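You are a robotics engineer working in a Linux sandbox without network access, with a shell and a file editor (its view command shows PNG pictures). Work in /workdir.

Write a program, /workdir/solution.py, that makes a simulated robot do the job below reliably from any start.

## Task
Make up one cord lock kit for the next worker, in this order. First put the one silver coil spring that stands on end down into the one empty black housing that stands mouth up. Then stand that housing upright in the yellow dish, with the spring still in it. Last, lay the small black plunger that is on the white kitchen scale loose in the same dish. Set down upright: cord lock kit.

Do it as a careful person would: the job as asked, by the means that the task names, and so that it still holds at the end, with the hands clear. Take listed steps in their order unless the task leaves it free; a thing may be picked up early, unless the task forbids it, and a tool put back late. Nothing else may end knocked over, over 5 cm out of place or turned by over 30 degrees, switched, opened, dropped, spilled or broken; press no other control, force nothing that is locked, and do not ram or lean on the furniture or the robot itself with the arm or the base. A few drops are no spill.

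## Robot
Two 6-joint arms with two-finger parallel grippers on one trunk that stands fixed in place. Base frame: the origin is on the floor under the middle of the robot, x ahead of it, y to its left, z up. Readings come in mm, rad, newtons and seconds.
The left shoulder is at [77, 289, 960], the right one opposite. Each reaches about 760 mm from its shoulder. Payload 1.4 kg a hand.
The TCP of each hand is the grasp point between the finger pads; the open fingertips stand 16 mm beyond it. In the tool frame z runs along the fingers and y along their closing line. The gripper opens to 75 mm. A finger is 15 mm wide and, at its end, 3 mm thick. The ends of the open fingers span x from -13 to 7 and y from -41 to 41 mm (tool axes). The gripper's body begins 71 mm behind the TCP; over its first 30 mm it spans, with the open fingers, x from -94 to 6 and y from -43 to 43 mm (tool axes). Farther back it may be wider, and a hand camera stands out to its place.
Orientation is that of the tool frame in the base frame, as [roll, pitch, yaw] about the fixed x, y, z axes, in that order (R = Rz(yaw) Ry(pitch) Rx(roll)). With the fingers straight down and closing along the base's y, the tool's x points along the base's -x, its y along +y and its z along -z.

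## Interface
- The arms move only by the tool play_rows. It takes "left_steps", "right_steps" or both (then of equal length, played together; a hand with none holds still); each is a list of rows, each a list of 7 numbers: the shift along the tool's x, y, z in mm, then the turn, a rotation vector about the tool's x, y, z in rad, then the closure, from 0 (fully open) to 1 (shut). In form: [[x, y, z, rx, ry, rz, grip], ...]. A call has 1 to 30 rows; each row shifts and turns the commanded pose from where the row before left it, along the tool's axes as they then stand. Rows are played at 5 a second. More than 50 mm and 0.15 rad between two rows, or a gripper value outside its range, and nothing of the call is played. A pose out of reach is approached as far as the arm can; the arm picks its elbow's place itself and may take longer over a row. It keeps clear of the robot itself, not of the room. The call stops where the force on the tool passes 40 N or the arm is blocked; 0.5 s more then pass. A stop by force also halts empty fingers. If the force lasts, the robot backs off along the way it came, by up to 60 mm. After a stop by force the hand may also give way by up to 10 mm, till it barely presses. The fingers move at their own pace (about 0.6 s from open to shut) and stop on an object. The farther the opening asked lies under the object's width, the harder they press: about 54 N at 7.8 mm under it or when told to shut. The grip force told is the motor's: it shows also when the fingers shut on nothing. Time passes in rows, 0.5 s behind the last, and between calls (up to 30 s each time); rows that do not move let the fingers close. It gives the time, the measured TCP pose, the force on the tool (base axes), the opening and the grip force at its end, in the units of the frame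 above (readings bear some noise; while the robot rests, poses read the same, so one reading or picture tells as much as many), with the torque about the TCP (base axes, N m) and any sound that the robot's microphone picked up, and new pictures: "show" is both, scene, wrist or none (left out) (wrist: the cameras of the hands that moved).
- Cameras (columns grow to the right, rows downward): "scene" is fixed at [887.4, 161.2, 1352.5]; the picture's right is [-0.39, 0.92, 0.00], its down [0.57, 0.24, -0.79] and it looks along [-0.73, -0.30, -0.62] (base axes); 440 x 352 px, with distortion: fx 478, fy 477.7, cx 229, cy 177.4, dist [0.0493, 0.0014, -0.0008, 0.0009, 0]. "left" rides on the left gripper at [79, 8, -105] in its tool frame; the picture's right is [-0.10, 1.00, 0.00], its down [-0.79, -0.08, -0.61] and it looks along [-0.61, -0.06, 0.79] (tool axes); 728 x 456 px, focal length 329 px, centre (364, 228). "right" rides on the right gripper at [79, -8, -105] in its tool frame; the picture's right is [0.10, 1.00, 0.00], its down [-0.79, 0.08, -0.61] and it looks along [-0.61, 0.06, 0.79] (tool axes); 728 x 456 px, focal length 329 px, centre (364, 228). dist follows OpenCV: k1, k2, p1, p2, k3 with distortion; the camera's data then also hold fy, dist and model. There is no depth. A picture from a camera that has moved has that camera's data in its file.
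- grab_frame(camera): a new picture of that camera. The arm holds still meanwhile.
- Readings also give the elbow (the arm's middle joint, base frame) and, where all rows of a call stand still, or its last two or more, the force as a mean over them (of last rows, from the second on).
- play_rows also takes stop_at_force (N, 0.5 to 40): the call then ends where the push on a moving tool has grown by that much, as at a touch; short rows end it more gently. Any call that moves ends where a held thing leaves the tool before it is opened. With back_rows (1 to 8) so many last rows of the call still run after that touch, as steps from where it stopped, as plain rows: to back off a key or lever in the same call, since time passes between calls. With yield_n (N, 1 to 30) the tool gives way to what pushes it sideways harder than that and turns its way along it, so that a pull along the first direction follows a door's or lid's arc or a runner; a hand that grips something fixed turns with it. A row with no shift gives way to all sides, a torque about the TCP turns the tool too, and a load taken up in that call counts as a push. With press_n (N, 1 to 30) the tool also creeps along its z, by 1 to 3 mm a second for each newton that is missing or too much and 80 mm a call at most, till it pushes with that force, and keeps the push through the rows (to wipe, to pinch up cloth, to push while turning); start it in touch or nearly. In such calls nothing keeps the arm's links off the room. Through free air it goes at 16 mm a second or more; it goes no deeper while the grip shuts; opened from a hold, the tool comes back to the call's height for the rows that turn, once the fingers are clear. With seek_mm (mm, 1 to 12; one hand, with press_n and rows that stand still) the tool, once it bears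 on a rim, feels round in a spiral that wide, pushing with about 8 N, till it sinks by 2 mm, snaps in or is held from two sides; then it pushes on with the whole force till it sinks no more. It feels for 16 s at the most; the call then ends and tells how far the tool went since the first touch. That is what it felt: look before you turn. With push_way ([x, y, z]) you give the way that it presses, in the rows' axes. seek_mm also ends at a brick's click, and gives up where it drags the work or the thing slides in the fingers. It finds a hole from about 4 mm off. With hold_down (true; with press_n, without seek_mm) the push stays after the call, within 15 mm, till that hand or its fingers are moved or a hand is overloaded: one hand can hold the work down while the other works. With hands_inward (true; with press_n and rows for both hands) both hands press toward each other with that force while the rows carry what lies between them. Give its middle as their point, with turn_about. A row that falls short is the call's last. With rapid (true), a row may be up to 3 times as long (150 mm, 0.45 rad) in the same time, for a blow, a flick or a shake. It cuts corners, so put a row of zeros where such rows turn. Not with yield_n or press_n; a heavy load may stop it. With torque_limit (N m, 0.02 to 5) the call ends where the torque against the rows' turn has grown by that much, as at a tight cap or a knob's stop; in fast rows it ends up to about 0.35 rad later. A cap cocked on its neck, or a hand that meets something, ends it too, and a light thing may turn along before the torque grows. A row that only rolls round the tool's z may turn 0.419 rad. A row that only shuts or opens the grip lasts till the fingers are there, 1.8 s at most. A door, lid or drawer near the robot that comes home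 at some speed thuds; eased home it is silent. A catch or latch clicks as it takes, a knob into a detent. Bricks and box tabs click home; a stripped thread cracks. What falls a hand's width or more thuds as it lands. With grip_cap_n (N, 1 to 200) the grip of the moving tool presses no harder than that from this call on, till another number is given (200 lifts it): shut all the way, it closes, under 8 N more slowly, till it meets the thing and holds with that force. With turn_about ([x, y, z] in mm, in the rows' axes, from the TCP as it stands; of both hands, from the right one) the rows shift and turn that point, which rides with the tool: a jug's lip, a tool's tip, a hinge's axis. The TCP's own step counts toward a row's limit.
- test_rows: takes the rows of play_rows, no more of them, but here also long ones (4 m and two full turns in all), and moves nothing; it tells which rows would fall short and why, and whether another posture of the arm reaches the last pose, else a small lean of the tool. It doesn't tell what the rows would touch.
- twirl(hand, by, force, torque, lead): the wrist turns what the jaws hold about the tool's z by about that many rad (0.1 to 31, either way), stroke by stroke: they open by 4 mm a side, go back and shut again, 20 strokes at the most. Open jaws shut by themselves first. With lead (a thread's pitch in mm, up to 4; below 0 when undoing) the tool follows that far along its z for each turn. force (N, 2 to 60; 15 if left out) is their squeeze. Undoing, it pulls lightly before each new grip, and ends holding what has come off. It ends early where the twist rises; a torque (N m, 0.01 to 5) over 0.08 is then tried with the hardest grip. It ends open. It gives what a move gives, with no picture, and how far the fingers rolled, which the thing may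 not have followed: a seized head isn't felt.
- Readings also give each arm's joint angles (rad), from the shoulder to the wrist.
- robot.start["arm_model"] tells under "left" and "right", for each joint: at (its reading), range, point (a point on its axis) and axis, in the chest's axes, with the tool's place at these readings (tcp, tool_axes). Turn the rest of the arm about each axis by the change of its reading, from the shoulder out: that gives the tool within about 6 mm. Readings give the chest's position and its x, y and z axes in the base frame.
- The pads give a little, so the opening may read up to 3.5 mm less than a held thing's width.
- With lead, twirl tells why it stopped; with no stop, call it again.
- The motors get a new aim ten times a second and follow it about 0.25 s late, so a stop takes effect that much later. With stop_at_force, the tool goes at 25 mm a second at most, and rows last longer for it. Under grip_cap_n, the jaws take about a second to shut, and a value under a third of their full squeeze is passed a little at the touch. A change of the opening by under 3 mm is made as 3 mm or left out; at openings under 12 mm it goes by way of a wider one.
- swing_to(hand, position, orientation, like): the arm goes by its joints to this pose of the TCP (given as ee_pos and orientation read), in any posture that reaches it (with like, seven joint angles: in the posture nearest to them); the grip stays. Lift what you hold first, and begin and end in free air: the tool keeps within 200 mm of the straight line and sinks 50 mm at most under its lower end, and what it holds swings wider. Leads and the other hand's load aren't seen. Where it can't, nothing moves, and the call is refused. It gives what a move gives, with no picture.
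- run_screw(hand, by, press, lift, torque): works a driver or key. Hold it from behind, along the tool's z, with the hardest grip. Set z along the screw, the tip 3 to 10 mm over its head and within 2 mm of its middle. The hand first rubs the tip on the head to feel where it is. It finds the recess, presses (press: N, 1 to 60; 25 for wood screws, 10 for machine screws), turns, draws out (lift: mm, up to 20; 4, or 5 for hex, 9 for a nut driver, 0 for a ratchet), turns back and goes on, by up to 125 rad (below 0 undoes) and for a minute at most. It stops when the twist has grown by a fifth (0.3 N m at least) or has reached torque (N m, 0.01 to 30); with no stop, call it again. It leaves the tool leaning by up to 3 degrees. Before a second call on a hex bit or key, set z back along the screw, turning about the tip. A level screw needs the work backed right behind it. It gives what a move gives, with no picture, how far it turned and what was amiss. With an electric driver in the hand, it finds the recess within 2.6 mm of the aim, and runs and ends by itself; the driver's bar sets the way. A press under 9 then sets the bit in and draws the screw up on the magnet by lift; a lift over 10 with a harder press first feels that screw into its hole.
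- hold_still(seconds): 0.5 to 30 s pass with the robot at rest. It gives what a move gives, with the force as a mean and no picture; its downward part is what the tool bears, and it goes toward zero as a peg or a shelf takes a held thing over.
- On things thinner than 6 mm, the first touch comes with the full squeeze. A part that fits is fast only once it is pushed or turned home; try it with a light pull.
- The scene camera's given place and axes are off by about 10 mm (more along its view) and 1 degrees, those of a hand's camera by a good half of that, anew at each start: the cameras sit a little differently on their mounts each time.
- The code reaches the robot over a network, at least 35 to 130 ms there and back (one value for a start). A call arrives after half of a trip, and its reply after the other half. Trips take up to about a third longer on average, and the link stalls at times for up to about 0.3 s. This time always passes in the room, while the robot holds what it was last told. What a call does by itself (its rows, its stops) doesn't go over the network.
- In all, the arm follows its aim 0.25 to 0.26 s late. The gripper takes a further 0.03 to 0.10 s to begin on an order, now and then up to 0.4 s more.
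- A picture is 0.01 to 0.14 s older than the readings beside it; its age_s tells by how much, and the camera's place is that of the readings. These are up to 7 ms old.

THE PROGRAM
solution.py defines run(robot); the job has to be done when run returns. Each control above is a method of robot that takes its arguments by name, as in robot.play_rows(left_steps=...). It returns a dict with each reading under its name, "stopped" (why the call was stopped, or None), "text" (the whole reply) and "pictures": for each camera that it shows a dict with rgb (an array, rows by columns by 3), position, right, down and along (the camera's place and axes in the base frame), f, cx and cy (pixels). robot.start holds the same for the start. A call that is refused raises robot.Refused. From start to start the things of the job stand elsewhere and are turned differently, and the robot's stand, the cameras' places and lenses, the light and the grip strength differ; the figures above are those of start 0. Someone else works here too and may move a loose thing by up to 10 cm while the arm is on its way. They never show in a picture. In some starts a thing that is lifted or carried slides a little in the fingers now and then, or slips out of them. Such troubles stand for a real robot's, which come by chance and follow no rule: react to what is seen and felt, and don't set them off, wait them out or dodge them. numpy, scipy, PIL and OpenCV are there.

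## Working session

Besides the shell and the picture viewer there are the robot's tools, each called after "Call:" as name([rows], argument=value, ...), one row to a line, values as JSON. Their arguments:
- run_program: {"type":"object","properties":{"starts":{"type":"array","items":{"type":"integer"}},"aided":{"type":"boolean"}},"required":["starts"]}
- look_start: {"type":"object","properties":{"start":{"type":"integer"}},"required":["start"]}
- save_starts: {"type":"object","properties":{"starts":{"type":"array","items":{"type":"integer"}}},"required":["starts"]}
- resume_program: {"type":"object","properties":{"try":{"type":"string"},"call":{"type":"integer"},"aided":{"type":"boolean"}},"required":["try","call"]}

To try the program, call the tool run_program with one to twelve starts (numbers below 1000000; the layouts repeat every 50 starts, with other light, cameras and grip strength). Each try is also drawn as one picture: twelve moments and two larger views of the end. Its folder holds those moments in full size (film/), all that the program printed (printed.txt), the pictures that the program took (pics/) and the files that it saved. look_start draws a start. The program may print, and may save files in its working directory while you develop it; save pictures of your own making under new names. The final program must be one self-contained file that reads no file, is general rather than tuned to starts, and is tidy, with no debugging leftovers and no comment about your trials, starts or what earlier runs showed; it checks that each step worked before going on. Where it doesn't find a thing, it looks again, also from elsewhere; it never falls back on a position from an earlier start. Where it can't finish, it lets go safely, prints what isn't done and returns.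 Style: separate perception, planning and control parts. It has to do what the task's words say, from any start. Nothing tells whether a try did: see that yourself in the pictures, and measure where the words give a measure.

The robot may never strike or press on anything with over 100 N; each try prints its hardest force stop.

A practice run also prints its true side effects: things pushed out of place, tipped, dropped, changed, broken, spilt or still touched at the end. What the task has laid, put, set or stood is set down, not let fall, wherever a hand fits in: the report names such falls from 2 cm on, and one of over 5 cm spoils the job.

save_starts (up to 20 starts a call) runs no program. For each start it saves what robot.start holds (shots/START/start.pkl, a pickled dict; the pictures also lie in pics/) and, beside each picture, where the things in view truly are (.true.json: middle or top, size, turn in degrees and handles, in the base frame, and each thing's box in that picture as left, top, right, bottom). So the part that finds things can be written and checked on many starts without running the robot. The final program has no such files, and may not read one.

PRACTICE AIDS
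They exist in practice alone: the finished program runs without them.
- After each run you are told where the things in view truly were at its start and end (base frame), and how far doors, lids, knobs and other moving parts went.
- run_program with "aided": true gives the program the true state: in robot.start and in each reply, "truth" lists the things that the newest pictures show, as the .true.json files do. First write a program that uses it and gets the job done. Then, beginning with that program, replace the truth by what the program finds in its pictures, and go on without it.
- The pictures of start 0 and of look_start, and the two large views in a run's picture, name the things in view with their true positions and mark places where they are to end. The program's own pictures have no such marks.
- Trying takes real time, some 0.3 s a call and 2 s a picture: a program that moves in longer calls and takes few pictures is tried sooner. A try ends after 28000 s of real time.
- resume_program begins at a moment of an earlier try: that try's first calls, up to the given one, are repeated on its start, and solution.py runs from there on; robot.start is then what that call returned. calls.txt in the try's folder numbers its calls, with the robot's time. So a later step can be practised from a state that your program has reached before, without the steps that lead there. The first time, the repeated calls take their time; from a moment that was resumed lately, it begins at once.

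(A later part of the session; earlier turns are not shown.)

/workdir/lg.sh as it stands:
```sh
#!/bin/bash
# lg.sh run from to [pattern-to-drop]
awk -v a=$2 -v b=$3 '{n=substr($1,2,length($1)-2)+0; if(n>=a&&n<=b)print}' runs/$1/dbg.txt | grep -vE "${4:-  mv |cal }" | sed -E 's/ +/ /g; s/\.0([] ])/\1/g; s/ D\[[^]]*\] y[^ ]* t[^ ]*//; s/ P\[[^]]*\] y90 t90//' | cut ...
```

```bash
cd /workdir && ./lg.sh 015_start11 70 165 "  mv |cal |mouth" | cut -c1-110 | head -64; echo; ./lg.sh 015_start15 15 40 | cut -c1-100; echo; ./lg.sh 015_start16 15 32| cut -c1-100; echo; ./lg.sh 015_start2 130 200 "  mv |cal |truth|plunger|dish" | grep glint; ./lg.sh 015_start25 110 185 "  mv |cal |truth|plunger|dish" | grep glint
```

```text
[71] see spring [-2.4 -2 0] 0 0.14
[71] SPRING left [27 1.9]
[74] see spring [2.5 1.4 0] 0 0.16
[77] see spring [-0.4 -1.8 0] 0 0.15
[79] see spring [ 0.2 -0.2 0] 0 0.14
[81] see spring [0.3 0.1 0] 0 0.16
[81] take spring miss [-0.4 0.5 -0.4]
[82] gripped spring 5.30 12.60 [ 7.6 0 25.1]
[84] truth S[345 -37 803] y20 t1 H[590 18 769] y153 t0
[86] see housing [ 2 -0.2 0] 153 1.17 glint 2.47
[88] slide 3.50
[88] aim [-2.2 0.8 6.4]
[88] truth S[587 20 799] y44 t0 H[590 18 769] y153 t0
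[90] slide -1.32
[90] aim [-0.1 -0.6 3.3]
[90] truth S[589 19 795] y44 t0 H[590 18 769] y153 t0
[92] slide -1.77
[92] aim [1.3 0.2 8.7]
[92] truth S[590 18 800] y45 t1 H[590 18 769] y153 t0
[95] slide -2.41
[95] aim [-0.1 -0.3 -3.1]
[95] truth S[589 19 788] y45 t1 H[590 18 769] y153 t0
[97] slide -1.57
[97] aim [ 1.8 0.4 -3.9]
[97] truth S[590 18 788] y45 t1 H[590 18 769] y153 t0
[100] slide -0.87
[100] aim [ 1.1 -1.5 16.4]
[100] truth S[590 20 808] y45 t1 H[590 18 769] y153 t0
[102] slide -0.50
[102] aim [-0.5 -0.1 5.1]
[102] truth S[588 19 797] y45 t0 H[590 18 769] y153 t0
[105] slide -1.53
[105] aim [ 2.2 1.1 -2.2]
[105] truth S[590 17 789] y45 t1 H[591 18 769] y153 t2
[107] slide -1.48
[107] aim [ 3.1 3.5 -2]
[107] truth S[591 15 789] y45 t2 H[593 18 769] y153 t3
[110] slide -0.87
[110] aim [-3.2 0.6 8.8]
[110] truth S[586 21 800] y45 t0 H[594 18 769] y153 t0
[112] slide -0.78
[112] aim [-3.1 0.1 1.6]
[112] truth S[587 22 793] y45 t0 H[594 18 769] y153 t0
[114] slide -1.10
[114] aim [-0.1 -1.2 6.2]
[114] truth S[590 21 798] y46 t0 H[594 18 769] y153 t0
[116] slide 8.68
[116] aim [ 1.1 0.1 10.1]
[116] truth S[590 19 802] y45 t1 H[594 18 769] y153 t0
[118] slide -0.78
[118] aim [-1.7 -0.3 0.6]
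[118] truth S[588 21 792] y45 t0 H[594 18 769] y153 t0
[120] slide -0.95
[120] aim [-2.4 0.4 1.1]
[120] truth S[587 21 792] y46 t0 H[594 18 769] y153 t0
[122] slide -1.20
[122] aim [-2.8 -0.3 -0.4]
[122] truth S[587 21 791] y46 t0 H[594 18 769] y153 t0
[124] slide 4.35
[124] aim [-1.6 0.2 3.5]
[124] truth S[588 20 795] y46 t0 H[594 18 769] y153 t0
[126] slide -1.21
[126] aim [-0.2 -0.3 -1.9]
[126] truth S[589 20 789] y46 t0 H[595 18 769] y153 t0

[22] see housing [-18.7 10.4 0] 30 0.93 glint 0.97
[24] see housing [0.8 0.9 0] 30 0.47 glint 0.77
[26] see housing [-0.1 -2 0] 30 1.26 glint 0.98
[28] see spring [-25.6 -22.9 0] 0 0.23
[30] see spring [-2.1 -1.7 0] 0 0.27
[32] see spring [ 1 -0.9 0] 0 0.20
[32] TURN left [ 0 -60.6]
[35] see housing NOT FOUND 0.26
[38] see housing NOT FOUND 0.06
[38] TROUBLE the housing is no longer where it was
[39] truth S[355 83 758] y-72 t0 H[415 101 762] y-150 t0 P[520 -24 771] y0 t90

[18] see housing [ 6.8 -9.3 0] 89 1.38 glint 0.70
[20] see housing [ 1.1 -1 0] 90 1.22 glint 0.48
[22] see housing [-1.7 1 0] 91 1.30 glint 0.73
[24] see spring [ 18.2 -10.1 0] 0 0.52
[26] see spring [1 2 0] 0 0.27
[28] see spring [-0.7 -2.4 -0] 0 0.53
[28] TURN right [ 45 -62.4]
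[31] see housing [ 2 -15.5 0] 90 0.36 glint 2.91
[31] TROUBLE the housing is no longer where it was
[32] truth S[ 426 -119 758] y-59 t0 H[559 -20 762] y90 t0 P[630 509 753] y169 t90

[135] see housing [0 0.2 0] 167 1.14 glint 1.44
[137] see housing [-1.8 -1.5 0] 170 1.37 glint 1.64
[139] see housing [0.7 1.5 0] 169 1.39 glint 0.65
[171] see housing [-0.2 -2.6 0] 170 1.18 glint 0.87
[173] see housing [-0.7 1.4 0] 167 1.55 glint 0.69
[111] see housing [-1.6 0.3 -0] 29 0.89 glint 0.85
[114] see housing [ 1.4 -0.8 -0] 28 1.05 glint 0.67
[116] see housing [0.8 1.2 0] 24 0.74 glint 1.37
[118] see housing [0.8 1 0] 24 0.43 glint 1.71
[136] see housing [ 0.3 -1.8 0] 33 0.92 glint 0.96
[138] see housing [-0.6 2.3 0] 27 0.86 glint 0.97
[140] see housing [-0.5 -1.2 0] 33 0.87 glint 1.99
[170] see housing [ 0.8 -0.1 0] 29 0.99 glint 0.87
[172] see housing [-0.5 2.5 0] 27 0.83 glint 1.03
```

```bash
cd /workdir && wc -l src/*.py dev_tail.py && cat src/a_geom.py src/b_see.py
```

```text
  108 src/a_geom.py
  232 src/b2_things.py
  319 src/b_see.py
  164 src/c_world.py
  217 src/d_plan.py
  162 src/e_arm.py
  418 src/f_job.py
   31 dev_tail.py
 1651 total
import cv2
import numpy as np
from scipy.ndimage import map_coordinates
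from scipy.spatial.transform import Rotation

UP = np.array([0.0, 0.0, 1.0])
HANDS = ("right", "left")


def unit(v):
    return v / np.linalg.norm(v, axis=-1, keepdims=True)


def turn(rotvec):
    return cv2.Rodrigues(np.asarray(rotvec, float))[0]


def rotvec(R):
    return Rotation.from_matrix(R).as_rotvec()


def wrap(angle, period=2 * np.pi):
    return (angle + period / 2) % period - period / 2


def heading(yaw):
    return np.array([np.cos(yaw), np.sin(yaw), 0.0])


def tool_axes(yaw, pitch=0.0):
    """Fingers down, leaning forward by pitch toward the heading yaw; they close level."""
    return turn(yaw * UP) @ turn([0, -pitch, 0]) @ np.diag([-1.0, 1.0, -1.0])


class Kinematics:
    """The six moving joints of one arm."""

    JOINTS = [0, 1, 3, 4, 5, 6]
    LINK_KG = (0.0, 1.4, 1.0, 0.45, 0.4, 0.7)

    def __init__(self, start, hand):
        model = start["arm_model"][hand]
        self.at, self.range, self.point, axis = (
            np.array(model[key], float)[self.JOINTS] for key in ("at", "range", "point", "axis"))
        self.axis = unit(axis)
        self.tcp = np.array(model["tcp"], float)
        self.axes = Rotation.from_matrix(np.array(model["tool_axes"]).T).as_matrix()
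        self.chest = np.array(start["chest position"], float)
        self.shoulder = self.chest + self.point[0]

    def chain(self, q):
        """The tool's pose, and each joint's axis and place."""
        R, t, axes, points = np.eye(3), self.chest, [], []
        for axis, point, change in zip(self.axis, self.point, q - self.at):
            axes.append(R @ axis)
            points.append(R @ point + t)
            R = R @ turn(axis * change)
            t = points[-1] - R @ point
        return R @ self.tcp + t, R @ self.axes, np.array(axes), np.array(points)

    def forward(self, q):
        return self.chain(q)[:2]

    def jacobian(self, q):
        p, _, axes, points = self.chain(q)
        return np.vstack([np.cross(axes, p - points).T, axes.T])

    def gravity(self, q):
        """Rough torque of the arm's own weight at each joint, in N m."""
        p, _, axes, points = self.chain(q)
        middles = (points + np.vstack([points[1:], p])) / 2
        weights = -9.81e-3 * np.array(self.LINK_KG)[:, None] * UP
        return np.array([axes[j] @ np.cross(middles[j:] - points[j], weights[j:]).sum(0)
                         for j in range(6)])

    def inverse(self, p, R, q, margin=0.0, bend=0.0):
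        """Joints nearest to the pose within the limits, and by how many mm they miss it."""
        low, high = self.range[:, 0] + margin, self.range[:, 1] - margin
        low[2] = STRAIGHT_ELBOW + bend
        weight = np.array([1, 1, 1, 150, 150, 150.0])
        q = np.clip(q, low, high)
        for _ in range(60):
            here, axes = self.forward(q)
            miss = np.r_[p - here, rotvec(R @ axes.T)] * weight
            J = self.jacobian(q) * weight[:, None]
            push = J.T @ miss
            J[:, ((q <= low) & (push < 0)) | ((q >= high) & (push > 0))] = 0
            step = np.linalg.solve(J.T @ J + 4 * np.eye(6), J.T @ miss)
            if np.abs(step).max() < 1e-6:
                break
            q = np.clip(q + step * min(1, 0.3 / np.abs(step).max()), low, high)
        return q, np.linalg.norm(miss)

    def bearing(self, p):
        """The heading from the shoulder to a point."""
        return np.arctan2(p[1] - self.shoulder[1], p[0] - self.shoulder[0])

    def distance(self, p):
        return np.hypot(p[0] - self.shoulder[0], p[1] - self.shoulder[1])

    def posture(self, p, R, margin=0.1, bend=0.35):
        """Joints for the pose with room to spare, or None."""
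        first = self.at[0] + self.axis[0, 2] * wrap(self.bearing(p) - self.bearing(self.chest + self.point[2]))
        q, miss = self.inverse(p, R, np.array([first, 0.6, 1.4, 0.8, 1.57, 0.0]), margin, bend)
        return q if miss < 0.2 else None


STRAIGHT_ELBOW = 0.24


# ---------------------------------------------------------------- perception: shapes

def ring(radius, z, count=32):
    angles = np.arange(count) * 2 * np.pi / count
    return np.c_[radius * np.cos(angles), radius * np.sin(angles), np.full(count, float(z))]


def plate(length, width, z, corner=0.0):
    """The edge of a level rectangle, its length along x, with round corners."""
    arc = ring(1.0, 0.0, 24) @ turn([0, 0, np.pi / 24]).T
    return arc * corner + np.sign(arc) * [length / 2 - corner, width / 2 - corner, 0] + z * UP


SCALE_SIZE, SCALE_TOP, SCALE_KEY = (220.0, 170.0), 18.0, (86.0, 55.0)
DISH_RADIUS, DISH_RIM, DISH_FLOOR = 60.0, 37.0, 7.0
SPRING_WIDTH, SPRING_LENGTH = 6.0, 17.0
HOUSING_TOP, MOUTH_SIZE = 24.0, (11.0, 7.0)
PLUNGER_LENGTH, PLUNGER_WIDTH, PLUNGER_HEIGHT = 16.0, 11.0, 6.0
TIP = 16.0

SHAPES = {
    "scale": np.vstack([plate(*SCALE_SIZE, z, 20.0) for z in (17.6, 12.3)]),
    "dish": np.vstack([ring(59.2, 36.0), ring(50.0, 14.0), ring(36.0, 0.0)]),
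    "spring": np.vstack([ring(SPRING_WIDTH / 2, z, 16) for z in (0.3, SPRING_LENGTH - 0.3)]),
    "housing": plate(*MOUTH_SIZE, HOUSING_TOP),
    "plunger": np.vstack([plate(PLUNGER_LENGTH, PLUNGER_WIDTH, z, 1.0) for z in (0.2, PLUNGER_HEIGHT - 0.2)]
                         + [[[PLUNGER_LENGTH / 2 + 3, y, z] for y in (-1.5, 1.5) for z in (1.5, 4.5)]]),
}
HOUSING_RIM = plate(14.0, 10.0, HOUSING_TOP, 2.4)
HOUSING_BODY = np.vstack([plate(16.0, 11.4, 0, 4), plate(17.6, 11.3, 6, 4), plate(16.8, 11.3, 19, 4), HOUSING_RIM])
# One finger in the tool frame; y counts outward from its pad.
FINGER_END = np.array([[6.0, 0.15, 16], [6.0, 2.83, 16], [-4.9, 0.15, 16],
                       [6.3, 6.2, -4], [6.3, 0.15, -4], [-22.4, 0.15, -4]])
FINGER_ROOT = np.array([[6.0, 31, -68], [6.0, 27, -45], [6.0, 0, -68], [-52.0, 0, -68]])


def finger(points, side, opening):
    return (points + [0, opening / 2, 0]) * [1, side, 1]


# ---------------------------------------------------------------- perception: pictures

class Camera:
    def __init__(self, p, R, f, centre):
        self.p, self.R, self.f, self.centre = p, R, f, centre

    def project(self, X):
        c = (X - self.p) @ self.R
        return self.centre + self.f * c[..., :2] / np.maximum(c[..., 2:], 1e-3)

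    def ray(self, uv):
        xy = (np.asarray(uv) - self.centre) / self.f
        return unit(np.concatenate([xy, np.ones_like(xy[..., :1])], -1) @ self.R.T)

    def on_level(self, uv, z):
        ray = self.ray(uv)
        return self.p + ray * (z - self.p[2]) / np.minimum(ray[..., 2:], -1e-3)

    def pixels_per_mm(self, X):
        return self.f / max((X - self.p) @ self.R[:, 2], 1e-3)

    def slope(self, X, normals):
        """How far each point's image moves along its normal per mm that the point moves."""
        c = (X - self.p) @ self.R
        along = -(normals * c[:, :2]).sum(1) / c[:, 2]
        return (np.c_[normals, along] * self.f / c[:, 2:]) @ self.R.T


def sample(image, uv, outside=np.nan):
    """Image values at pixel coordinates, in which the first pixel's middle is (0.5, 0.5)."""
    return map_coordinates(image, [uv[..., 1] - 0.5, uv[..., 0] - 0.5], np.float32, order=1, cval=outside)


def blur(image, sigma):
    return cv2.GaussianBlur(image, (0, 0), sigma)


def disc(radius):
    size = 2 * int(round(radius)) + 1
    return cv2.getStructuringElement(cv2.MORPH_ELLIPSE, (size, size))


def fill_hull(mask, uv, value=1):
    hull = cv2.convexHull(np.clip(uv, -2000, 2000).astype(np.float32))
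    cv2.fillConvexPoly(mask, np.round((hull - 0.5) * 16).astype(np.int32), value, shift=4)


def outline(camera, points, count):
    """Points spread along the outline of a convex body, and its outward normals in the picture."""
    corners = points[cv2.convexHull(camera.project(points).astype(np.float32), returnPoints=False)[:, 0]]
    following = np.roll(corners, -1, 0)
    sides = camera.project(following) - camera.project(corners)
    lengths = np.linalg.norm(sides, axis=1)
    ends = np.cumsum(lengths)
    places = (np.arange(count) + 0.5) * ends[-1] / count
    k = np.searchsorted(ends, places)
    back = ((ends[k] - places) / lengths[k])[:, None]
    return following[k] + (corners[k] - following[k]) * back, unit(sides[k] @ [[0, -1], [1, 0]])


def snap(image, uv, normals, reach):
    """Where the image falls outward by the largest share near each point, and the size of that fall."""
    steps = np.arange(-reach - 2, reach + 2.01, 0.25)
    lines = uv[:, None] + normals[:, None] * steps[:, None]
    across = (normals @ [[0, 1], [-1, 0]])[:, None] * 0.7
    profile = sum(sample(image, lines + k * across) for k in (-1, 0, 1)) / 3
    fall = np.nan_to_num(profile[:, :-4] - profile[:, 4:])
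    steps = steps[2:-2]
    share = fall / (np.nan_to_num(profile[:, 2:-2]) + 15) * (np.abs(steps) <= reach)
    near = np.abs(steps - steps[share.argmax(1)][:, None]) <= 1.0
    peak = (fall * near).argmax(1)
    height = fall[np.arange(len(uv)), peak]
    weight = (np.abs(steps - steps[peak][:, None]) <= 1.25) * (np.clip(fall - 0.4 * height[:, None], 0, None) + 1e-9)
    return uv + normals * ((weight @ steps) / weight.sum(1))[:, None], height * np.isfinite(profile).all(1)


class Edges:
    """Points of a body's outline (in its own frame), and where a picture shows them."""

    def __init__(self, points, seen, normals, share, place, axes):
        self.points, self.seen, self.normals = points, seen, normals
        self.share, self.place, self.axes = share, place, axes
        self.roughness = 1.0

    @property
    def yaw(self):
        return np.arctan2(self.axes[1, 0], self.axes[0, 0])


def trace(camera, image, clear, shape, place, axes, freedom, reaches, contrast, count=48, keep=None):
    """Move a convex shape until its outline lies on the image's edges; it is brighter inside.

    freedom is the expected shift (mm) and turn (rad) along the camera's world axes.
    """
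    freedom, moved, swell = np.r_[freedom, 0.7], np.zeros(7), 0.0
    for reach in reaches:
        world, normals = outline(camera, place + shape @ axes.T, count)
        points = (world - place) @ axes
        wanted = np.ones(count, bool) if keep is None else keep(points)
        seen, fall = snap(image, camera.project(world) + swell * normals, normals, reach)
        wanted &= sample(clear, camera.project(world), 0) > 0.5
        good = wanted & (fall > contrast) & (sample(clear, seen, 0) > 0.5)
        if good.sum() < 6:
            return None
        points, seen, normals = points[good], seen[good], normals[good]
        for _ in range(4):
            world = place + points @ axes.T
            error = ((camera.project(world) - seen) * normals).sum(1) + swell
            slope = camera.slope(world, normals)
            J = np.c_[slope, np.cross(world - place, slope), np.ones(len(slope))] * freedom
            weight = 1 / (1 + (error / (0.25 * reach)) ** 2) / (0.3 * reach) ** 2
            step = -np.linalg.solve(J.T @ (J * weight[:, None]) + np.eye(7), J.T @ (weight * error) + moved)
            moved += step
            step *= freedom
            place, axes, swell = place + step[:3], turn(step[3:6]) @ axes, swell + step[6]
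    good = np.abs(error) < 1.0
    if good.sum() < 6:
        return None
    return Edges(points[good], seen[good], normals[good], good.sum() / wanted.sum(), place, axes)


class View:
    """One picture with its camera, and the part of it that the gripper leaves clear."""

    def __init__(self, picture):
        self.rgb = np.asarray(picture["rgb"], np.float32)
        self.f, self.centre = picture["f"], np.array([picture["cx"], picture["cy"]], float)
        if picture.get("dist") is not None:
            lens = np.array([[self.f, 0, self.centre[0]], [0, picture["fy"], self.centre[1]], [0, 0, 1]])
            self.rgb = cv2.undistort(self.rgb, lens, np.array(picture["dist"], float))
        axes = np.array([picture["right"], picture["down"], picture["along"]], float).T
        self.camera = Camera(np.array(picture["position"], float), Rotation.from_matrix(axes).as_matrix(),
                             self.f, self.centre)
        self.grey = self.rgb.mean(2)
        self.clear = np.ones_like(self.grey)

    def yellowness(self):
        red, green, blue = cv2.split(blur(self.rgb, 0.6))
        return (np.minimum(red, green) - blue - 0.6 * np.abs(red - green)) / (red + 40)

    def plan(self, middle, half, step):
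        """A square grid on the level of middle, its rows along x, and the grid's pixels."""
        ticks = np.arange(-half, half + step / 2, step)
        grid = middle + np.stack(np.meshgrid(ticks, ticks, [0.0], indexing="ij"), -1)[:, :, 0]
        return grid, self.camera.project(grid)

    def shows(self, X, margin=0):
        """Whether a point and margin pixels around it are in the picture and clear of the gripper."""
        around = self.camera.project(X) + margin * ring(1.0, 0, 8)[:, :2]
        return bool((sample(self.clear, around, 0) > 0.5).all())


class HandView(View):
    """A picture of a hand's camera, with the arm's state and what was found in it."""

    def __init__(self, picture, hand, opening):
        super().__init__(picture)
        self.hand, self.opening = hand, opening
        self.joints = self.torque = self.tool = self.tool_camera = None
        self.play = np.zeros(6)
        self.sightings, self.finger_edges = [], []

    def mask_gripper(self, margin):
        mask = np.zeros(self.grey.shape, np.uint8)
        for side in (-1, 1):
            for part in (FINGER_END, np.vstack([FINGER_END[3:], FINGER_ROOT])):
                fill_hull(mask, self.tool_camera.project(finger(part, side, self.opening)))
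        mask[int(self.tool_camera.project(FINGER_ROOT[2])[1]) - 8:] = 1
        self.clear = 1 - cv2.dilate(mask, disc(margin)).astype(np.float32)


def inside_plate(size, corner, yaw, half, step):
    """For each cell of a plan grid, its depth in mm inside a turned rounded rectangle."""
    ticks = np.arange(-half, half + step / 2, step)
    cells = np.stack(np.meshgrid(ticks, ticks, indexing="ij"), -1) @ turn(yaw * UP)[:2, :2]
    beyond = np.abs(cells) - np.array(size) / 2 + corner
    return corner - np.linalg.norm(np.maximum(beyond, 0), axis=-1) - np.minimum(beyond.max(-1), 0)


# ---------------------------------------------------------------- perception: the things

SLIDE = (20, 20, 1e-6, 1e-6, 1e-6, 1e-6)
SLIDE_AND_TURN = (20, 20, 1e-6, 1e-6, 1e-6, 0.3)
LOOSE = (30, 30, 15, 0.06, 0.06, 0.15)


def find_fingers(view, within):
    """The outlines of the fingers' ends where they stand against something white."""
    camera, found = view.tool_camera, []
    ground = cv2.dilate(view.grey, disc(6))
    lit = (ground > 0.6 * np.percentile(view.grey, 97)).astype(np.float32)
    shade = view.grey / (ground + 1)
    white = np.where(lit > 0, shade, 0.3).astype(np.float32)
    for side in (-1, 1):
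        shape = finger(FINGER_END, side, view.opening)
        column, row = camera.project(shape[0]).astype(int)
        mask = np.zeros(white.shape, np.uint8)
        fill_hull(mask, camera.project(shape))
        part = np.s_[row - 6:row + 20, column - 20:column + 21]
        inner, outer = mask[part], (cv2.dilate(mask, disc(4)) - mask)[part]
        scores = cv2.matchTemplate(white[row - 6 - within:row + 20 + within, column - 20 - within:column + 21 + within],
                                   (outer / outer.sum() - inner / inner.sum()).astype(np.float32), cv2.TM_CCORR)
        _, score, _, best = cv2.minMaxLoc(scores)
        if score < 0.35:
            continue
        shift = camera.R[:, :2] @ (np.array(best) - within) / camera.pixels_per_mm(shape[0])
        edges = trace(camera, 400 - 100 * shade, cv2.erode(lit, disc(2)), shape, shift, np.eye(3),
                      (3, 3, 3, 0.01, 0.01, 0.01), (3, 2, 2), 12, 140, lambda points: points[:, 2] > 2)
        if edges is not None and edges.share > 0.85 and len(edges.points) >= 35:
            found.append(edges)
    return found


def locate_scale(view, table, guess=None):
    """Roughly where a white rounded rectangle of the scale's size lies: its place and yaw."""
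    middle, half, yaws = np.array([500.0, 0.0]), 500, np.arange(0, np.pi, np.pi / 36)
    if guess is not None:
        middle, half, yaws = guess[:2], 260, [guess[2]]
    grid, uv = view.plan(np.r_[middle, table + SCALE_TOP], half, 5)
    known = sample(view.clear, uv, 0) > 0.5
    values = sample(view.rgb.min(2), uv, 0)
    if known.sum() < 500:
        return None
    level = (np.percentile(values[known], 20) + np.percentile(values[known], 98)) / 2
    signs = (np.where(values > level, 1, -1) * known).astype(np.float32)
    best = (0.3, None)
    for yaw in yaws:
        depth = inside_plate(SCALE_SIZE, 20, yaw, 170, 5)
        inner, outer = (cv2.filter2D(signs, -1, (part / part.sum()).astype(np.float32), borderType=cv2.BORDER_CONSTANT)
                        for part in (depth > 0, (depth <= 0) & (depth > -25)))
        score = inner - np.maximum(outer + 0.6, 0)
        k = np.unravel_index(score.argmax(), score.shape)
        if score[k] > best[0]:
            best = (score[k], np.r_[grid[k][:2], yaw])
    return best[1]


def along_scale_side(points):
    return (np.abs(points[:, :2]) < np.array(SCALE_SIZE) / 2 - 25).any(1)


def trace_scale(view, table, pose):
    """The scale's outline, from a rough place and yaw."""
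    white = view.rgb.min(2)
    place, axes = np.r_[pose[:2], table], turn(pose[2] * UP)
    unmarked = cv2.morphologyEx(white, cv2.MORPH_CLOSE, disc(8))
    for image, reaches, keep in ((unmarked, (24, 16, 10, 8), None), (white, (8, 6, 3, 2, 2), along_scale_side)):
        edges = trace(view.camera, image, view.clear, SHAPES["scale"], place, axes, LOOSE, reaches, 8, 170, keep)
        if edges is None:
            return None
        place, axes = edges.place, edges.axes
    return edges if edges.share > 0.88 and len(edges.points) >= 40 else None


def find_scale(view, table, pose):
    edges = trace_scale(view, table, pose)
    if edges is None:
        pose = locate_scale(view, table, pose)
        edges = None if pose is None else trace_scale(view, table, pose)
    return edges


def find_dish(view, table):
    """The yellow blob that has the outline of the dish."""
    yellow = view.yellowness()
    mask = cv2.morphologyEx(((yellow > 0.2) & (view.clear > 0.5)).astype(np.uint8), cv2.MORPH_OPEN, disc(2))
    count, labels, stats, middles = cv2.connectedComponentsWithStats(mask)
    for k in 1 + np.argsort(-stats[1:, cv2.CC_STAT_AREA])[:3]:
        place = view.camera.on_level(middles[k], table + 25) - 25 * UP
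        size = DISH_RADIUS * view.camera.pixels_per_mm(place)
        if stats[k, cv2.CC_STAT_AREA] < 0.3 * size ** 2 or size < 15:
            continue
        edges = trace(view.camera, 100 + 100 * np.clip(yellow, -0.05, 0.3), view.clear, SHAPES["dish"], place,
                      np.eye(3), (30, 30, 4, 0.01, 0.01, 1e-6), (0.5 * size, 0.3 * size, 8, 4, 3, 3), 4, 80)
        if edges is not None and edges.share > 0.6 and len(edges.points) >= 30:
            return edges
    return None
```

```bash
cd /workdir && cat src/b2_things.py src/c_world.py
```

```text
def spots(view, table, bright):
    """Places of small bright or dark things that stand alone on the table, likeliest first."""
    step, height = 2.0, SPRING_LENGTH / 2 if bright else HOUSING_TOP * 0.7
    grid, uv = view.plan(np.array([450.0, 0.0, table + height]), 450, step)
    known = (sample(view.clear, uv, 0) > 0.5) & ((grid - view.camera.p) @ view.camera.R[:, 2] > 30)
    sharpness = view.camera.f / np.linalg.norm(grid - view.camera.p, axis=-1) ** 2 * (view.camera.p[2] - table)
    known &= sharpness > 0.25
    values = np.log(sample(blur(view.rgb.min(2) if bright else view.rgb.max(2), 0.6), uv, 0) + 8)
    ground = cv2.medianBlur((45 * values).astype(np.uint8), 31).astype(np.float32) / 45
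    excess = (values - ground) * known
    strength = blur(excess if bright else -excess, (2.0 if bright else 3.5) / step)
    peaks = (strength == cv2.dilate(strength, disc(15 / step))) & (strength > 0.12) & known
    found = []
    for k in zip(*np.nonzero(peaks)):
        place = grid[k] - height * UP
        score = min(strength[k], prominence(view, place, bright))
        if score > 0.25:
            found.append((score, place))
    return sorted(found, key=lambda spot: -spot[0])


def prominence(view, place, bright):
    """By how much a small thing is brighter, or darker, than all of the table round it."""
    radius, height = (9, SPRING_LENGTH) if bright else (20, HOUSING_TOP)
    points, normals = outline(view.camera, place + np.vstack([ring(radius, 0, 16), ring(radius, height, 16)]), 32)
    gaps = np.array([1.0, 3.0, 6.0])[:, None, None] * max(view.camera.pixels_per_mm(place), 0.7)
    around = view.camera.project(points) + gaps * normals
    clear = sample(view.clear, around)
    if np.isnan(clear).mean() > 0.05 or (clear > 0.5).mean() < 0.6:
        return 0.0
    own = view.camera.project(place + np.vstack([ring(radius / 5, z * height, 8) for z in (0.3, 0.5, 0.7)]))
    own, around = (np.log(np.stack([sample(view.rgb[..., c], uv, 0) for c in range(3)], -1) + 8)
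                   for uv in (own, around[clear > 0.5]))
    ground = np.median(around, 0)
    if ground.max() > np.log(190) or np.ptp(ground) > 0.45:
        return 0.0
    own, around = (colours.min(1) if bright else -colours.max(1) for colours in (own, around))
    return np.percentile(own, 65) - 2 * np.percentile(around, 90) + np.median(around)


def window(middle, half, zoom=4):
    """The pixel coordinates of a finely sampled square of the picture."""
    ticks = np.arange(-half, half, 1 / zoom)
    return middle + np.stack(np.meshgrid(ticks, ticks), -1)


def nearest_blob(mask, uv, middle, bridge):
    """The pixels of the blob nearest to middle; gaps up to bridge samples wide don't split it."""
    if not mask.any():
        return None
    _, labels = cv2.connectedComponents(cv2.dilate(mask.astype(np.uint8), disc(bridge / 2)))
    labels = labels * mask
    areas = np.bincount(labels.ravel())
    areas[0] = 0
    distance = np.where(areas[labels] > 0.3 * areas.max(), np.linalg.norm(uv - middle, axis=-1), np.inf)
    return uv[labels == labels.flat[distance.argmin()]]


def enclose(camera, pixels, shape, place, axes, freedom, clear=None, halo=0.0):
    """Move a convex shape until it just encloses the pixels: by how many mm it misses, and its outline."""
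    normals = ring(1.0, 0, 24)[:, :2]
    seen = pixels[(pixels @ normals.T).argmax(0)]
    if clear is not None:
        free = sample(clear, seen + 1.5 * normals, 0) > 0.5
        if free.sum() < 18:
            return np.inf, None
        normals, seen = normals[free], seen[free]
    freedom, moved = np.r_[freedom, 0.7], np.zeros(7)
    swell = halo
    for _ in range(8):
        points = shape[(camera.project(place + shape @ axes.T) @ normals.T).argmax(0)]
        world = place + points @ axes.T
        error = ((camera.project(world) - seen) * normals).sum(1) + swell
        slope = camera.slope(world, normals)
        J = np.c_[slope, np.cross(world - place, slope), np.ones(len(slope))] * freedom
        step = -np.linalg.solve(J.T @ J + np.eye(7), J.T @ error + moved)
        moved += step
        step *= freedom
        place, axes, swell = place + step[:3], turn(step[3:6]) @ axes, swell + step[6]
    miss = np.sqrt(np.mean(error ** 2) + 0.25 * (swell - halo) ** 2) / camera.pixels_per_mm(place)
    return miss, Edges(points, seen, normals, 1.0, place, axes)


def glints(view, middle, half, pixels_per_mm, held=False):
    """The cluster of thin bright marks nearest to middle, which is how coiled wire shows."""
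    uv, probe, white = window(middle, half), disc(max(2 * pixels_per_mm, 3)), view.rgb.min(2)
    marks = sample(cv2.morphologyEx(white, cv2.MORPH_TOPHAT, probe.max(1, keepdims=True) if held else probe), uv, 0)
    ground, top = np.median(marks), np.percentile(marks, 99.3)
    if top < 3 * ground + 15:
        return None
    marked = marks > ground + 0.35 * (top - ground)
    if held:
        marked &= sample(white, uv, 0) > 0.6 * np.percentile(sample(white, uv, 0)[marked], 90)
    return nearest_blob(marked, uv, middle, 4 * 2.5 * pixels_per_mm)


def find_spring(view, place):
    """The outline of a spring that stands near a place."""
    camera, middle = view.camera, place + SPRING_LENGTH / 2 * UP
    size = camera.pixels_per_mm(middle)
    pixels = glints(view, camera.project(middle), 20 * size, size)
    if pixels is None:
        return None
    place = camera.on_level(pixels.mean(0), middle[2]) - SPRING_LENGTH / 2 * UP
    miss, edges = enclose(camera, pixels, SHAPES["spring"], place, np.eye(3), SLIDE, view.clear)
    view.dbg = miss
    return edges if miss < 0.6 + 0.5 / size else None


def housing_parts(camera, place, yaw, half, step):
    """The cells of a plan on the level of its rim that show a housing's surroundings, wall, rim and mouth."""
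    masks = np.zeros((3, 2 * half + 1, 2 * half + 1), np.uint8)
    for mask, points in zip(masks, (HOUSING_BODY, HOUSING_RIM, SHAPES["housing"])):
        seen = camera.on_level(camera.project(place + points @ turn(yaw * UP).T), place[2] + HOUSING_TOP)
        fill_hull(mask, np.clip((seen - place)[:, 1::-1] / step + half + 0.5, -999, 999))
    body, rim, mouth = masks
    return np.array([cv2.dilate(body, disc(3 / step)) - body, body * (1 - rim), rim * (1 - mouth), mouth], np.float32)


def match_housing(view, place, yaws, within, step):
    """The score, place and yaw at which a dark wall and an even rim round a hollow fit best."""
    half = int(34 / step)
    grid, uv = view.plan(place + HOUSING_TOP * UP, within + half * step, step)
    values, known = np.log(sample(blur(view.rgb.max(2), 0.5), uv, 60) + 10), sample(view.clear, uv, 0)
    best = (-np.inf, place, 0.0)
    for yaw in yaws:
        parts = housing_parts(view.camera, place, yaw, half, step)
        count, total, squares = np.array([[cv2.matchTemplate(known * values ** power, part, cv2.TM_CCORR)
                                           for part in parts] for power in range(3)], float)
        ground, wall, rim, mouth = means = total / np.maximum(count, 1)
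        spread = np.sqrt(np.maximum(squares / np.maximum(count, 1) - means ** 2, 0))
        score = 2 * np.sqrt(np.maximum(ground - wall, 0) * np.hypot(rim - mouth, spread[3])) - spread[:3].sum(0)
        score *= (count > 0.6 * parts.sum((1, 2))[:, None, None]).all(0)
        k = np.unravel_index(score.argmax(), score.shape)
        if score[k] > best[0]:
            best = (score[k], grid[half:, half:][k] - HOUSING_TOP * UP, yaw)
    return best


def find_housing(view, place):
    """The edge of the mouth of a housing that stands near a place; it is rough if the spring glints in it."""
    score, place, yaw = match_housing(view, place, np.arange(18) * np.pi / 18, 14, 0.5)
    score, place, yaw = match_housing(view, place, yaw + np.radians([-6, -3, 0, 3, 6]), 1.5, 0.25)
    view.dbg = score
    if score < 0.3:
        return None
    edges = trace_mouth(view, place, yaw, view.clear) if glint_in_mouth(view, place, yaw) < 1.2 else None
    if edges is None:
        axes = turn(yaw * UP)
        points, normals = outline(view.camera, place + SHAPES["housing"] @ axes.T, 24)
        edges = Edges((points - place) @ axes, view.camera.project(points), normals, 1.0, place, axes)
        edges.roughness = 3.0
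    return edges


def trace_mouth(view, place, yaw, clear):
    reach = max(1.0, 0.7 * view.camera.pixels_per_mm(place))
    edges = trace(view.camera, 1000 - view.grey, clear, SHAPES["housing"], place, turn(yaw * UP),
                  SLIDE_AND_TURN, (reach, reach, 1.0), 3, 44, along_mouth_side)
    return edges if edges is not None and edges.share > 0.7 else None


def along_mouth_side(points):
    return (np.abs(points[:, :2]) < np.array(MOUTH_SIZE) / 2 - 1).any(1)


def find_upright(view, name, place, within):
    """The spring or the housing: at a place, or else at a likely spot within some mm of it."""
    find = find_spring if name == "spring" else find_housing
    edges = find(view, place) if view.shows(place + 15 * UP) else None
    if edges is None and within:
        near = [spot for _, spot in spots(view, place[2], name == "spring") if np.linalg.norm(spot - place) < within]
        edges = next(filter(None, (find(view, spot) for spot in near[:4])), None)
    return edges


def dark_marks(view, place, within, avoid):
    """Places of the plunger-sized dark marks near a place, strongest first, but none near those to avoid."""
    step, lift = 1.5, PLUNGER_HEIGHT / 2 * UP
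    grid, uv = view.plan(place + lift, within + 20, step)
    values = np.log(sample(view.rgb.max(2), uv, 0) + 8)
    strength = blur(cv2.morphologyEx(values, cv2.MORPH_BLACKHAT, disc(13 / step)), 3.5 / step)
    peaks = (strength == cv2.dilate(strength, disc(9 / step))) & (strength > 0.2) & (sample(view.clear, uv, 0) > 0.5)
    peaks &= np.linalg.norm(grid - place - lift, axis=-1) < within
    for point in avoid:
        peaks &= np.linalg.norm(grid - view.camera.on_level(view.camera.project(point), grid[0, 0, 2]), axis=-1) > 13
    return grid[peaks][np.argsort(-strength[peaks])] - lift


def find_plunger(view, place, within, avoid):
    """The dark mark near a place that best has the plunger's outline."""
    fits = [outline_plunger(view, mark) for mark in dark_marks(view, place, within, avoid)[:4]]
    miss, edges = min(fits, key=lambda fit: fit[0], default=(np.inf, None))
    view.dbg = miss
    return edges if miss < 1.0 else None


def outline_plunger(view, place):
    """By how many mm a plunger lying near a place misses the sharp edges there, and its outline."""
    camera = view.camera
    middle, size = camera.project(place + PLUNGER_HEIGHT / 2 * UP), camera.pixels_per_mm(place)
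    uv = window(middle, 16 * size)
    smooth = blur(view.grey, 0.7)
    steepness = sample(np.hypot(cv2.Sobel(smooth, -1, 1, 0), cv2.Sobel(smooth, -1, 0, 1)) * view.clear, uv, 0)
    pixels = nearest_blob(steepness > 0.5 * np.percentile(steepness, 99.5), uv, middle, 8 * size)
    if pixels is None:
        return np.inf, None
    fits = (enclose(camera, pixels, SHAPES["plunger"], place, turn(yaw * UP), (20, 20, 1e-6, 1e-6, 1e-6, 1.0),
                    view.clear, 1.2) for yaw in np.arange(8) * np.pi / 4)
    return min(fits, key=lambda fit: fit[0])


def spring_slide(view, foot, axes):
    """How far along the fingers the held spring's foot shows from where it should be, in mm, or None."""
    camera, middle = view.tool_camera, foot + axes[:, 2] * SPRING_LENGTH / 3
    size = camera.pixels_per_mm(middle)
    pixels = glints(view, camera.project(middle), 12 * size, size, True)
    if pixels is None:
        return None
    way = camera.project(foot + [0, 0, 0.5]) - camera.project(foot - [0, 0, 0.5])
    expected = (camera.project(foot + SHAPES["spring"] @ axes.T) @ way).max()
    return ((pixels @ way).max() - expected) / (way @ way)


def glint_in_mouth(view, place, yaw):
    """How much brighter than the housing's rim the brightest part of its inside is, as a ratio."""
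    grid, uv = view.plan(place + HOUSING_TOP * UP, 9, 0.25)
    values = sample(view.rgb.min(2), uv, 0)
    beyond = (np.abs((grid - place) @ turn(yaw * UP))[..., :2] - np.array(MOUTH_SIZE) / 2).max(-1)
    return np.percentile(values[beyond < -0.3], 96) / (np.median(values[(beyond > 0.2) & (beyond < 1.4)]) + 3)


# ---------------------------------------------------------------- perception: calibration

class Thing:
    """A thing for as long as it stays in one place; level is its foot's height over the table."""

    def __init__(self, name, place, yaw, level):
        self.name, self.pose, self.level = name, np.array([place[0], place[1], yaw]), level
        self.seen = 0


class World:
    """Fits the arms' errors and the things' places to all pictures together.

    An arm's errors are its joints' offsets, their sag under load, the shift and turn of the
    camera on its mount and how far bright things bleed in its pictures. Each picture also
    has the play that the joints had at that moment.
    """

    OFFSET, SAG, SHIFT, SPIN, BLEED = slice(0, 6), slice(6, 12), slice(12, 15), slice(15, 18), 18
    ARM_SPREAD = np.r_[[0.03] * 6, [1e-6, 0.002, 0.004, 0.02, 0.02, 1e-6], [5.0] * 3, [0.008] * 3, 0.5]
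    PLAY_SPREAD = np.array([0.0025, 0.001, 0.001, 0.0015, 0.002, 0.002])
    TABLE, TABLE_SPREAD = 750.0, 3.0
    PIXEL_SPREAD = {"scale": 0.25, "dish": 1.0, "spring": 0.35, "housing": 0.2, "plunger": 0.5}

    def __init__(self, start):
        self.kinematics = {hand: Kinematics(start, hand) for hand in HANDS}
        self.errors = {hand: np.zeros(19) for hand in HANDS}
        self.mounts = {}
        for hand, kinematics in self.kinematics.items():
            p, R = kinematics.forward(kinematics.at)
            camera = View(start["pictures"][hand]).camera
            self.mounts[hand] = R.T @ (camera.p - p), R.T @ camera.R
        self.table = self.TABLE
        self.views, self.things = [], {}

    def view(self, hand, reply, play=0.0):
        """The view that a reply holds, placed by the calibration so far."""
        view, kinematics = HandView(reply["pictures"][hand], hand, reply[hand + "_width"]), self.kinematics[hand]
        R = view.camera.R @ self.mounts[hand][1].T
        read = np.array(reply[hand + "_joint angles"])[Kinematics.JOINTS]
        view.joints = kinematics.inverse(view.camera.p - R @ self.mounts[hand][0], R, read, -0.1, -0.1)[0]
        view.torque, view.play = kinematics.gravity(view.joints), np.zeros(6) + play
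        self.place_view(view)
        view.mask_gripper(5 if any(v.finger_edges for v in self.views if v.hand == hand) else 20)
        return view

    def joint_errors(self, hand, torque):
        return self.errors[hand][self.OFFSET] + self.errors[hand][self.SAG] * torque

    def place_view(self, view):
        errors, (shift, axes) = self.errors[view.hand], self.mounts[view.hand]
        q = view.joints + self.joint_errors(view.hand, view.torque) + view.play
        p, R, joint_axes, joint_points = self.kinematics[view.hand].chain(q)
        shift, axes = shift + errors[self.SHIFT], turn(errors[self.SPIN]) @ axes
        view.tool = p, R
        view.tool_camera = Camera(shift, axes, view.f, view.centre)
        view.camera = Camera(p + R @ shift, R @ axes, view.f, view.centre)
        return joint_axes, joint_points

    def place(self, thing):
        return np.r_[thing.pose[:2], self.table + thing.level]

    def support(self, place):
        """The name of what a small thing at a place rests on, and that one's height over the table."""
        dish, scale = self.things.get("dish"), self.things.get("scale")
        if dish and np.linalg.norm(place[:2] - dish.pose[:2]) < DISH_RADIUS - 12:
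            return "dish", DISH_FLOOR
        if scale and (np.abs((place[:2] - scale.pose[:2]) @ turn(scale.pose[2] * UP)[:2, :2]) < np.array(SCALE_SIZE) / 2).all():
            return "scale", SCALE_TOP
        return "table", 0.0

    def dark_things(self):
        """Places of what could be taken for the plunger: the housing, and the key in any corner of the scale."""
        scale = self.things["scale"]
        places = list(self.place(scale) + plate(*2 * np.array(SCALE_KEY), SCALE_TOP)[::6] @ turn(scale.pose[2] * UP).T)
        if "housing" in self.things:
            places += [self.place(self.things["housing"]) + z * UP for z in (4, 12, 20)]
        return places

    def expect(self, name, place, yaw=0.0):
        """Take a thing to be at a place where it has not been seen yet."""
        self.things[name] = Thing(name, place, yaw, 0.0 if name in ("scale", "dish") else self.support(place)[1])

    def note(self, view, name, edges, tolerance):
        """Take in a sighting. One farther than tolerance from the last place starts a new place."""
        thing = self.things.get(name)
        if (thing is None or not thing.seen or np.linalg.norm(edges.place[:2] - thing.pose[:2]) > tolerance
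                or name not in ("spring", "dish") and abs(wrap(edges.yaw - thing.pose[2], np.pi)) > 0.25):
            self.expect(name, edges.place, edges.yaw)
            thing = self.things[name]
        if name in ("spring", "dish"):
            edges.points = edges.points @ turn(edges.yaw * UP).T
            thing.pose[2] = 0.0
        elif abs(wrap(edges.yaw - thing.pose[2])) > np.pi / 2:
            edges.points = edges.points * [-1, -1, 1]
        thing.seen += 1
        view.sightings.append((thing, edges))

    def equations(self, view, columns, size):
        """The view's weighted pixel errors, and their slopes by the unknowns and by its play."""
        joint_axes, joint_points = self.place_view(view)
        arm, bleed = columns[view.hand], self.errors[view.hand][self.BLEED]
        errors, slopes = [], []
        for thing, edges in [(None, edges) for edges in view.finger_edges] + view.sightings:
            J = np.zeros((len(edges.points), size + 6))
            own = J[:, arm:arm + 19]
            if thing is None:
                camera, R, X, spread = view.tool_camera, np.eye(3), edges.points, 0.15
            else:
                camera, R, spread = view.camera, view.tool[1], self.PIXEL_SPREAD[thing.name] * edges.roughness
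                arms = edges.points @ turn(thing.pose[2] * UP).T
                X = self.place(thing) + arms
            error = ((camera.project(X) - edges.seen) * edges.normals).sum(1)
            slope = camera.slope(X, edges.normals)
            own[:, self.SHIFT] = -slope @ R
            own[:, self.SPIN] = -np.cross(X - camera.p, slope) @ R
            if thing is not None:
                by_joint = -np.einsum("njk,nk->nj", np.cross(joint_axes, X[:, None] - joint_points), slope)
                own[:, self.OFFSET], own[:, self.SAG], J[:, size:] = by_joint, by_joint * view.torque, by_joint
                J[:, 0] = slope[:, 2]
                J[:, columns[thing]:columns[thing] + 2] = slope[:, :2]
                if thing.name not in ("spring", "dish"):
                    J[:, columns[thing] + 2] = np.cross(arms, slope)[:, 2]
            if thing is None or thing.name == "scale":
                own[:, self.BLEED] = -1 if thing is None else 1
                error = error + bleed * own[:, self.BLEED]
            else:
                error, J = error - error.mean(), J - J.mean(0)
            weight = 1 / (spread * np.sqrt(len(error) / 4)) / np.sqrt(1 + np.mean(error ** 2) / (4 * spread + 1) ** 2)
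            errors.append(error * weight)
            slopes.append(J * weight)
        return np.concatenate(errors), np.vstack(slopes)

    def adjust(self, view, rounds=3):
        """Add a view and fit everything anew."""
        if view.sightings or view.finger_edges:
            self.views.append(view)
        things = list({thing: None for v in self.views for thing, _ in v.sightings})
        columns = {hand: 1 + 19 * k for k, hand in enumerate(HANDS)}
        columns.update({thing: 39 + 3 * k for k, thing in enumerate(things)})
        size = 39 + 3 * len(things)
        firmness = 1 / np.r_[self.TABLE_SPREAD, self.ARM_SPREAD, self.ARM_SPREAD, [1e3, 1e3, 3] * len(things)] ** 2
        for _ in range(rounds):
            now = np.r_[self.table - self.TABLE, *self.errors.values(), np.zeros(size - 39)]
            H, g, plays = np.diag(firmness), firmness * now, []
            for v in self.views:
                error, J = self.equations(v, columns, size)
                shared, own = J[:, :size], J[:, size:]
                inverse = np.linalg.inv(own.T @ own + np.diag(self.PLAY_SPREAD ** -2))
                link, pull = shared.T @ own, own.T @ error + v.play / self.PLAY_SPREAD ** 2
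                H += shared.T @ shared - link @ inverse @ link.T
                g += shared.T @ error - link @ inverse @ pull
                plays.append((inverse, link, pull))
            step = -np.linalg.solve(H, g)
            self.table += step[0]
            for hand in HANDS:
                self.errors[hand] += step[columns[hand]:columns[hand] + 19]
            for thing in things:
                thing.pose += step[columns[thing]:columns[thing] + 3]
            for v, (inverse, link, pull) in zip(self.views, plays):
                v.play -= inverse @ (pull + link.T @ step)
        self.place_view(view)
```

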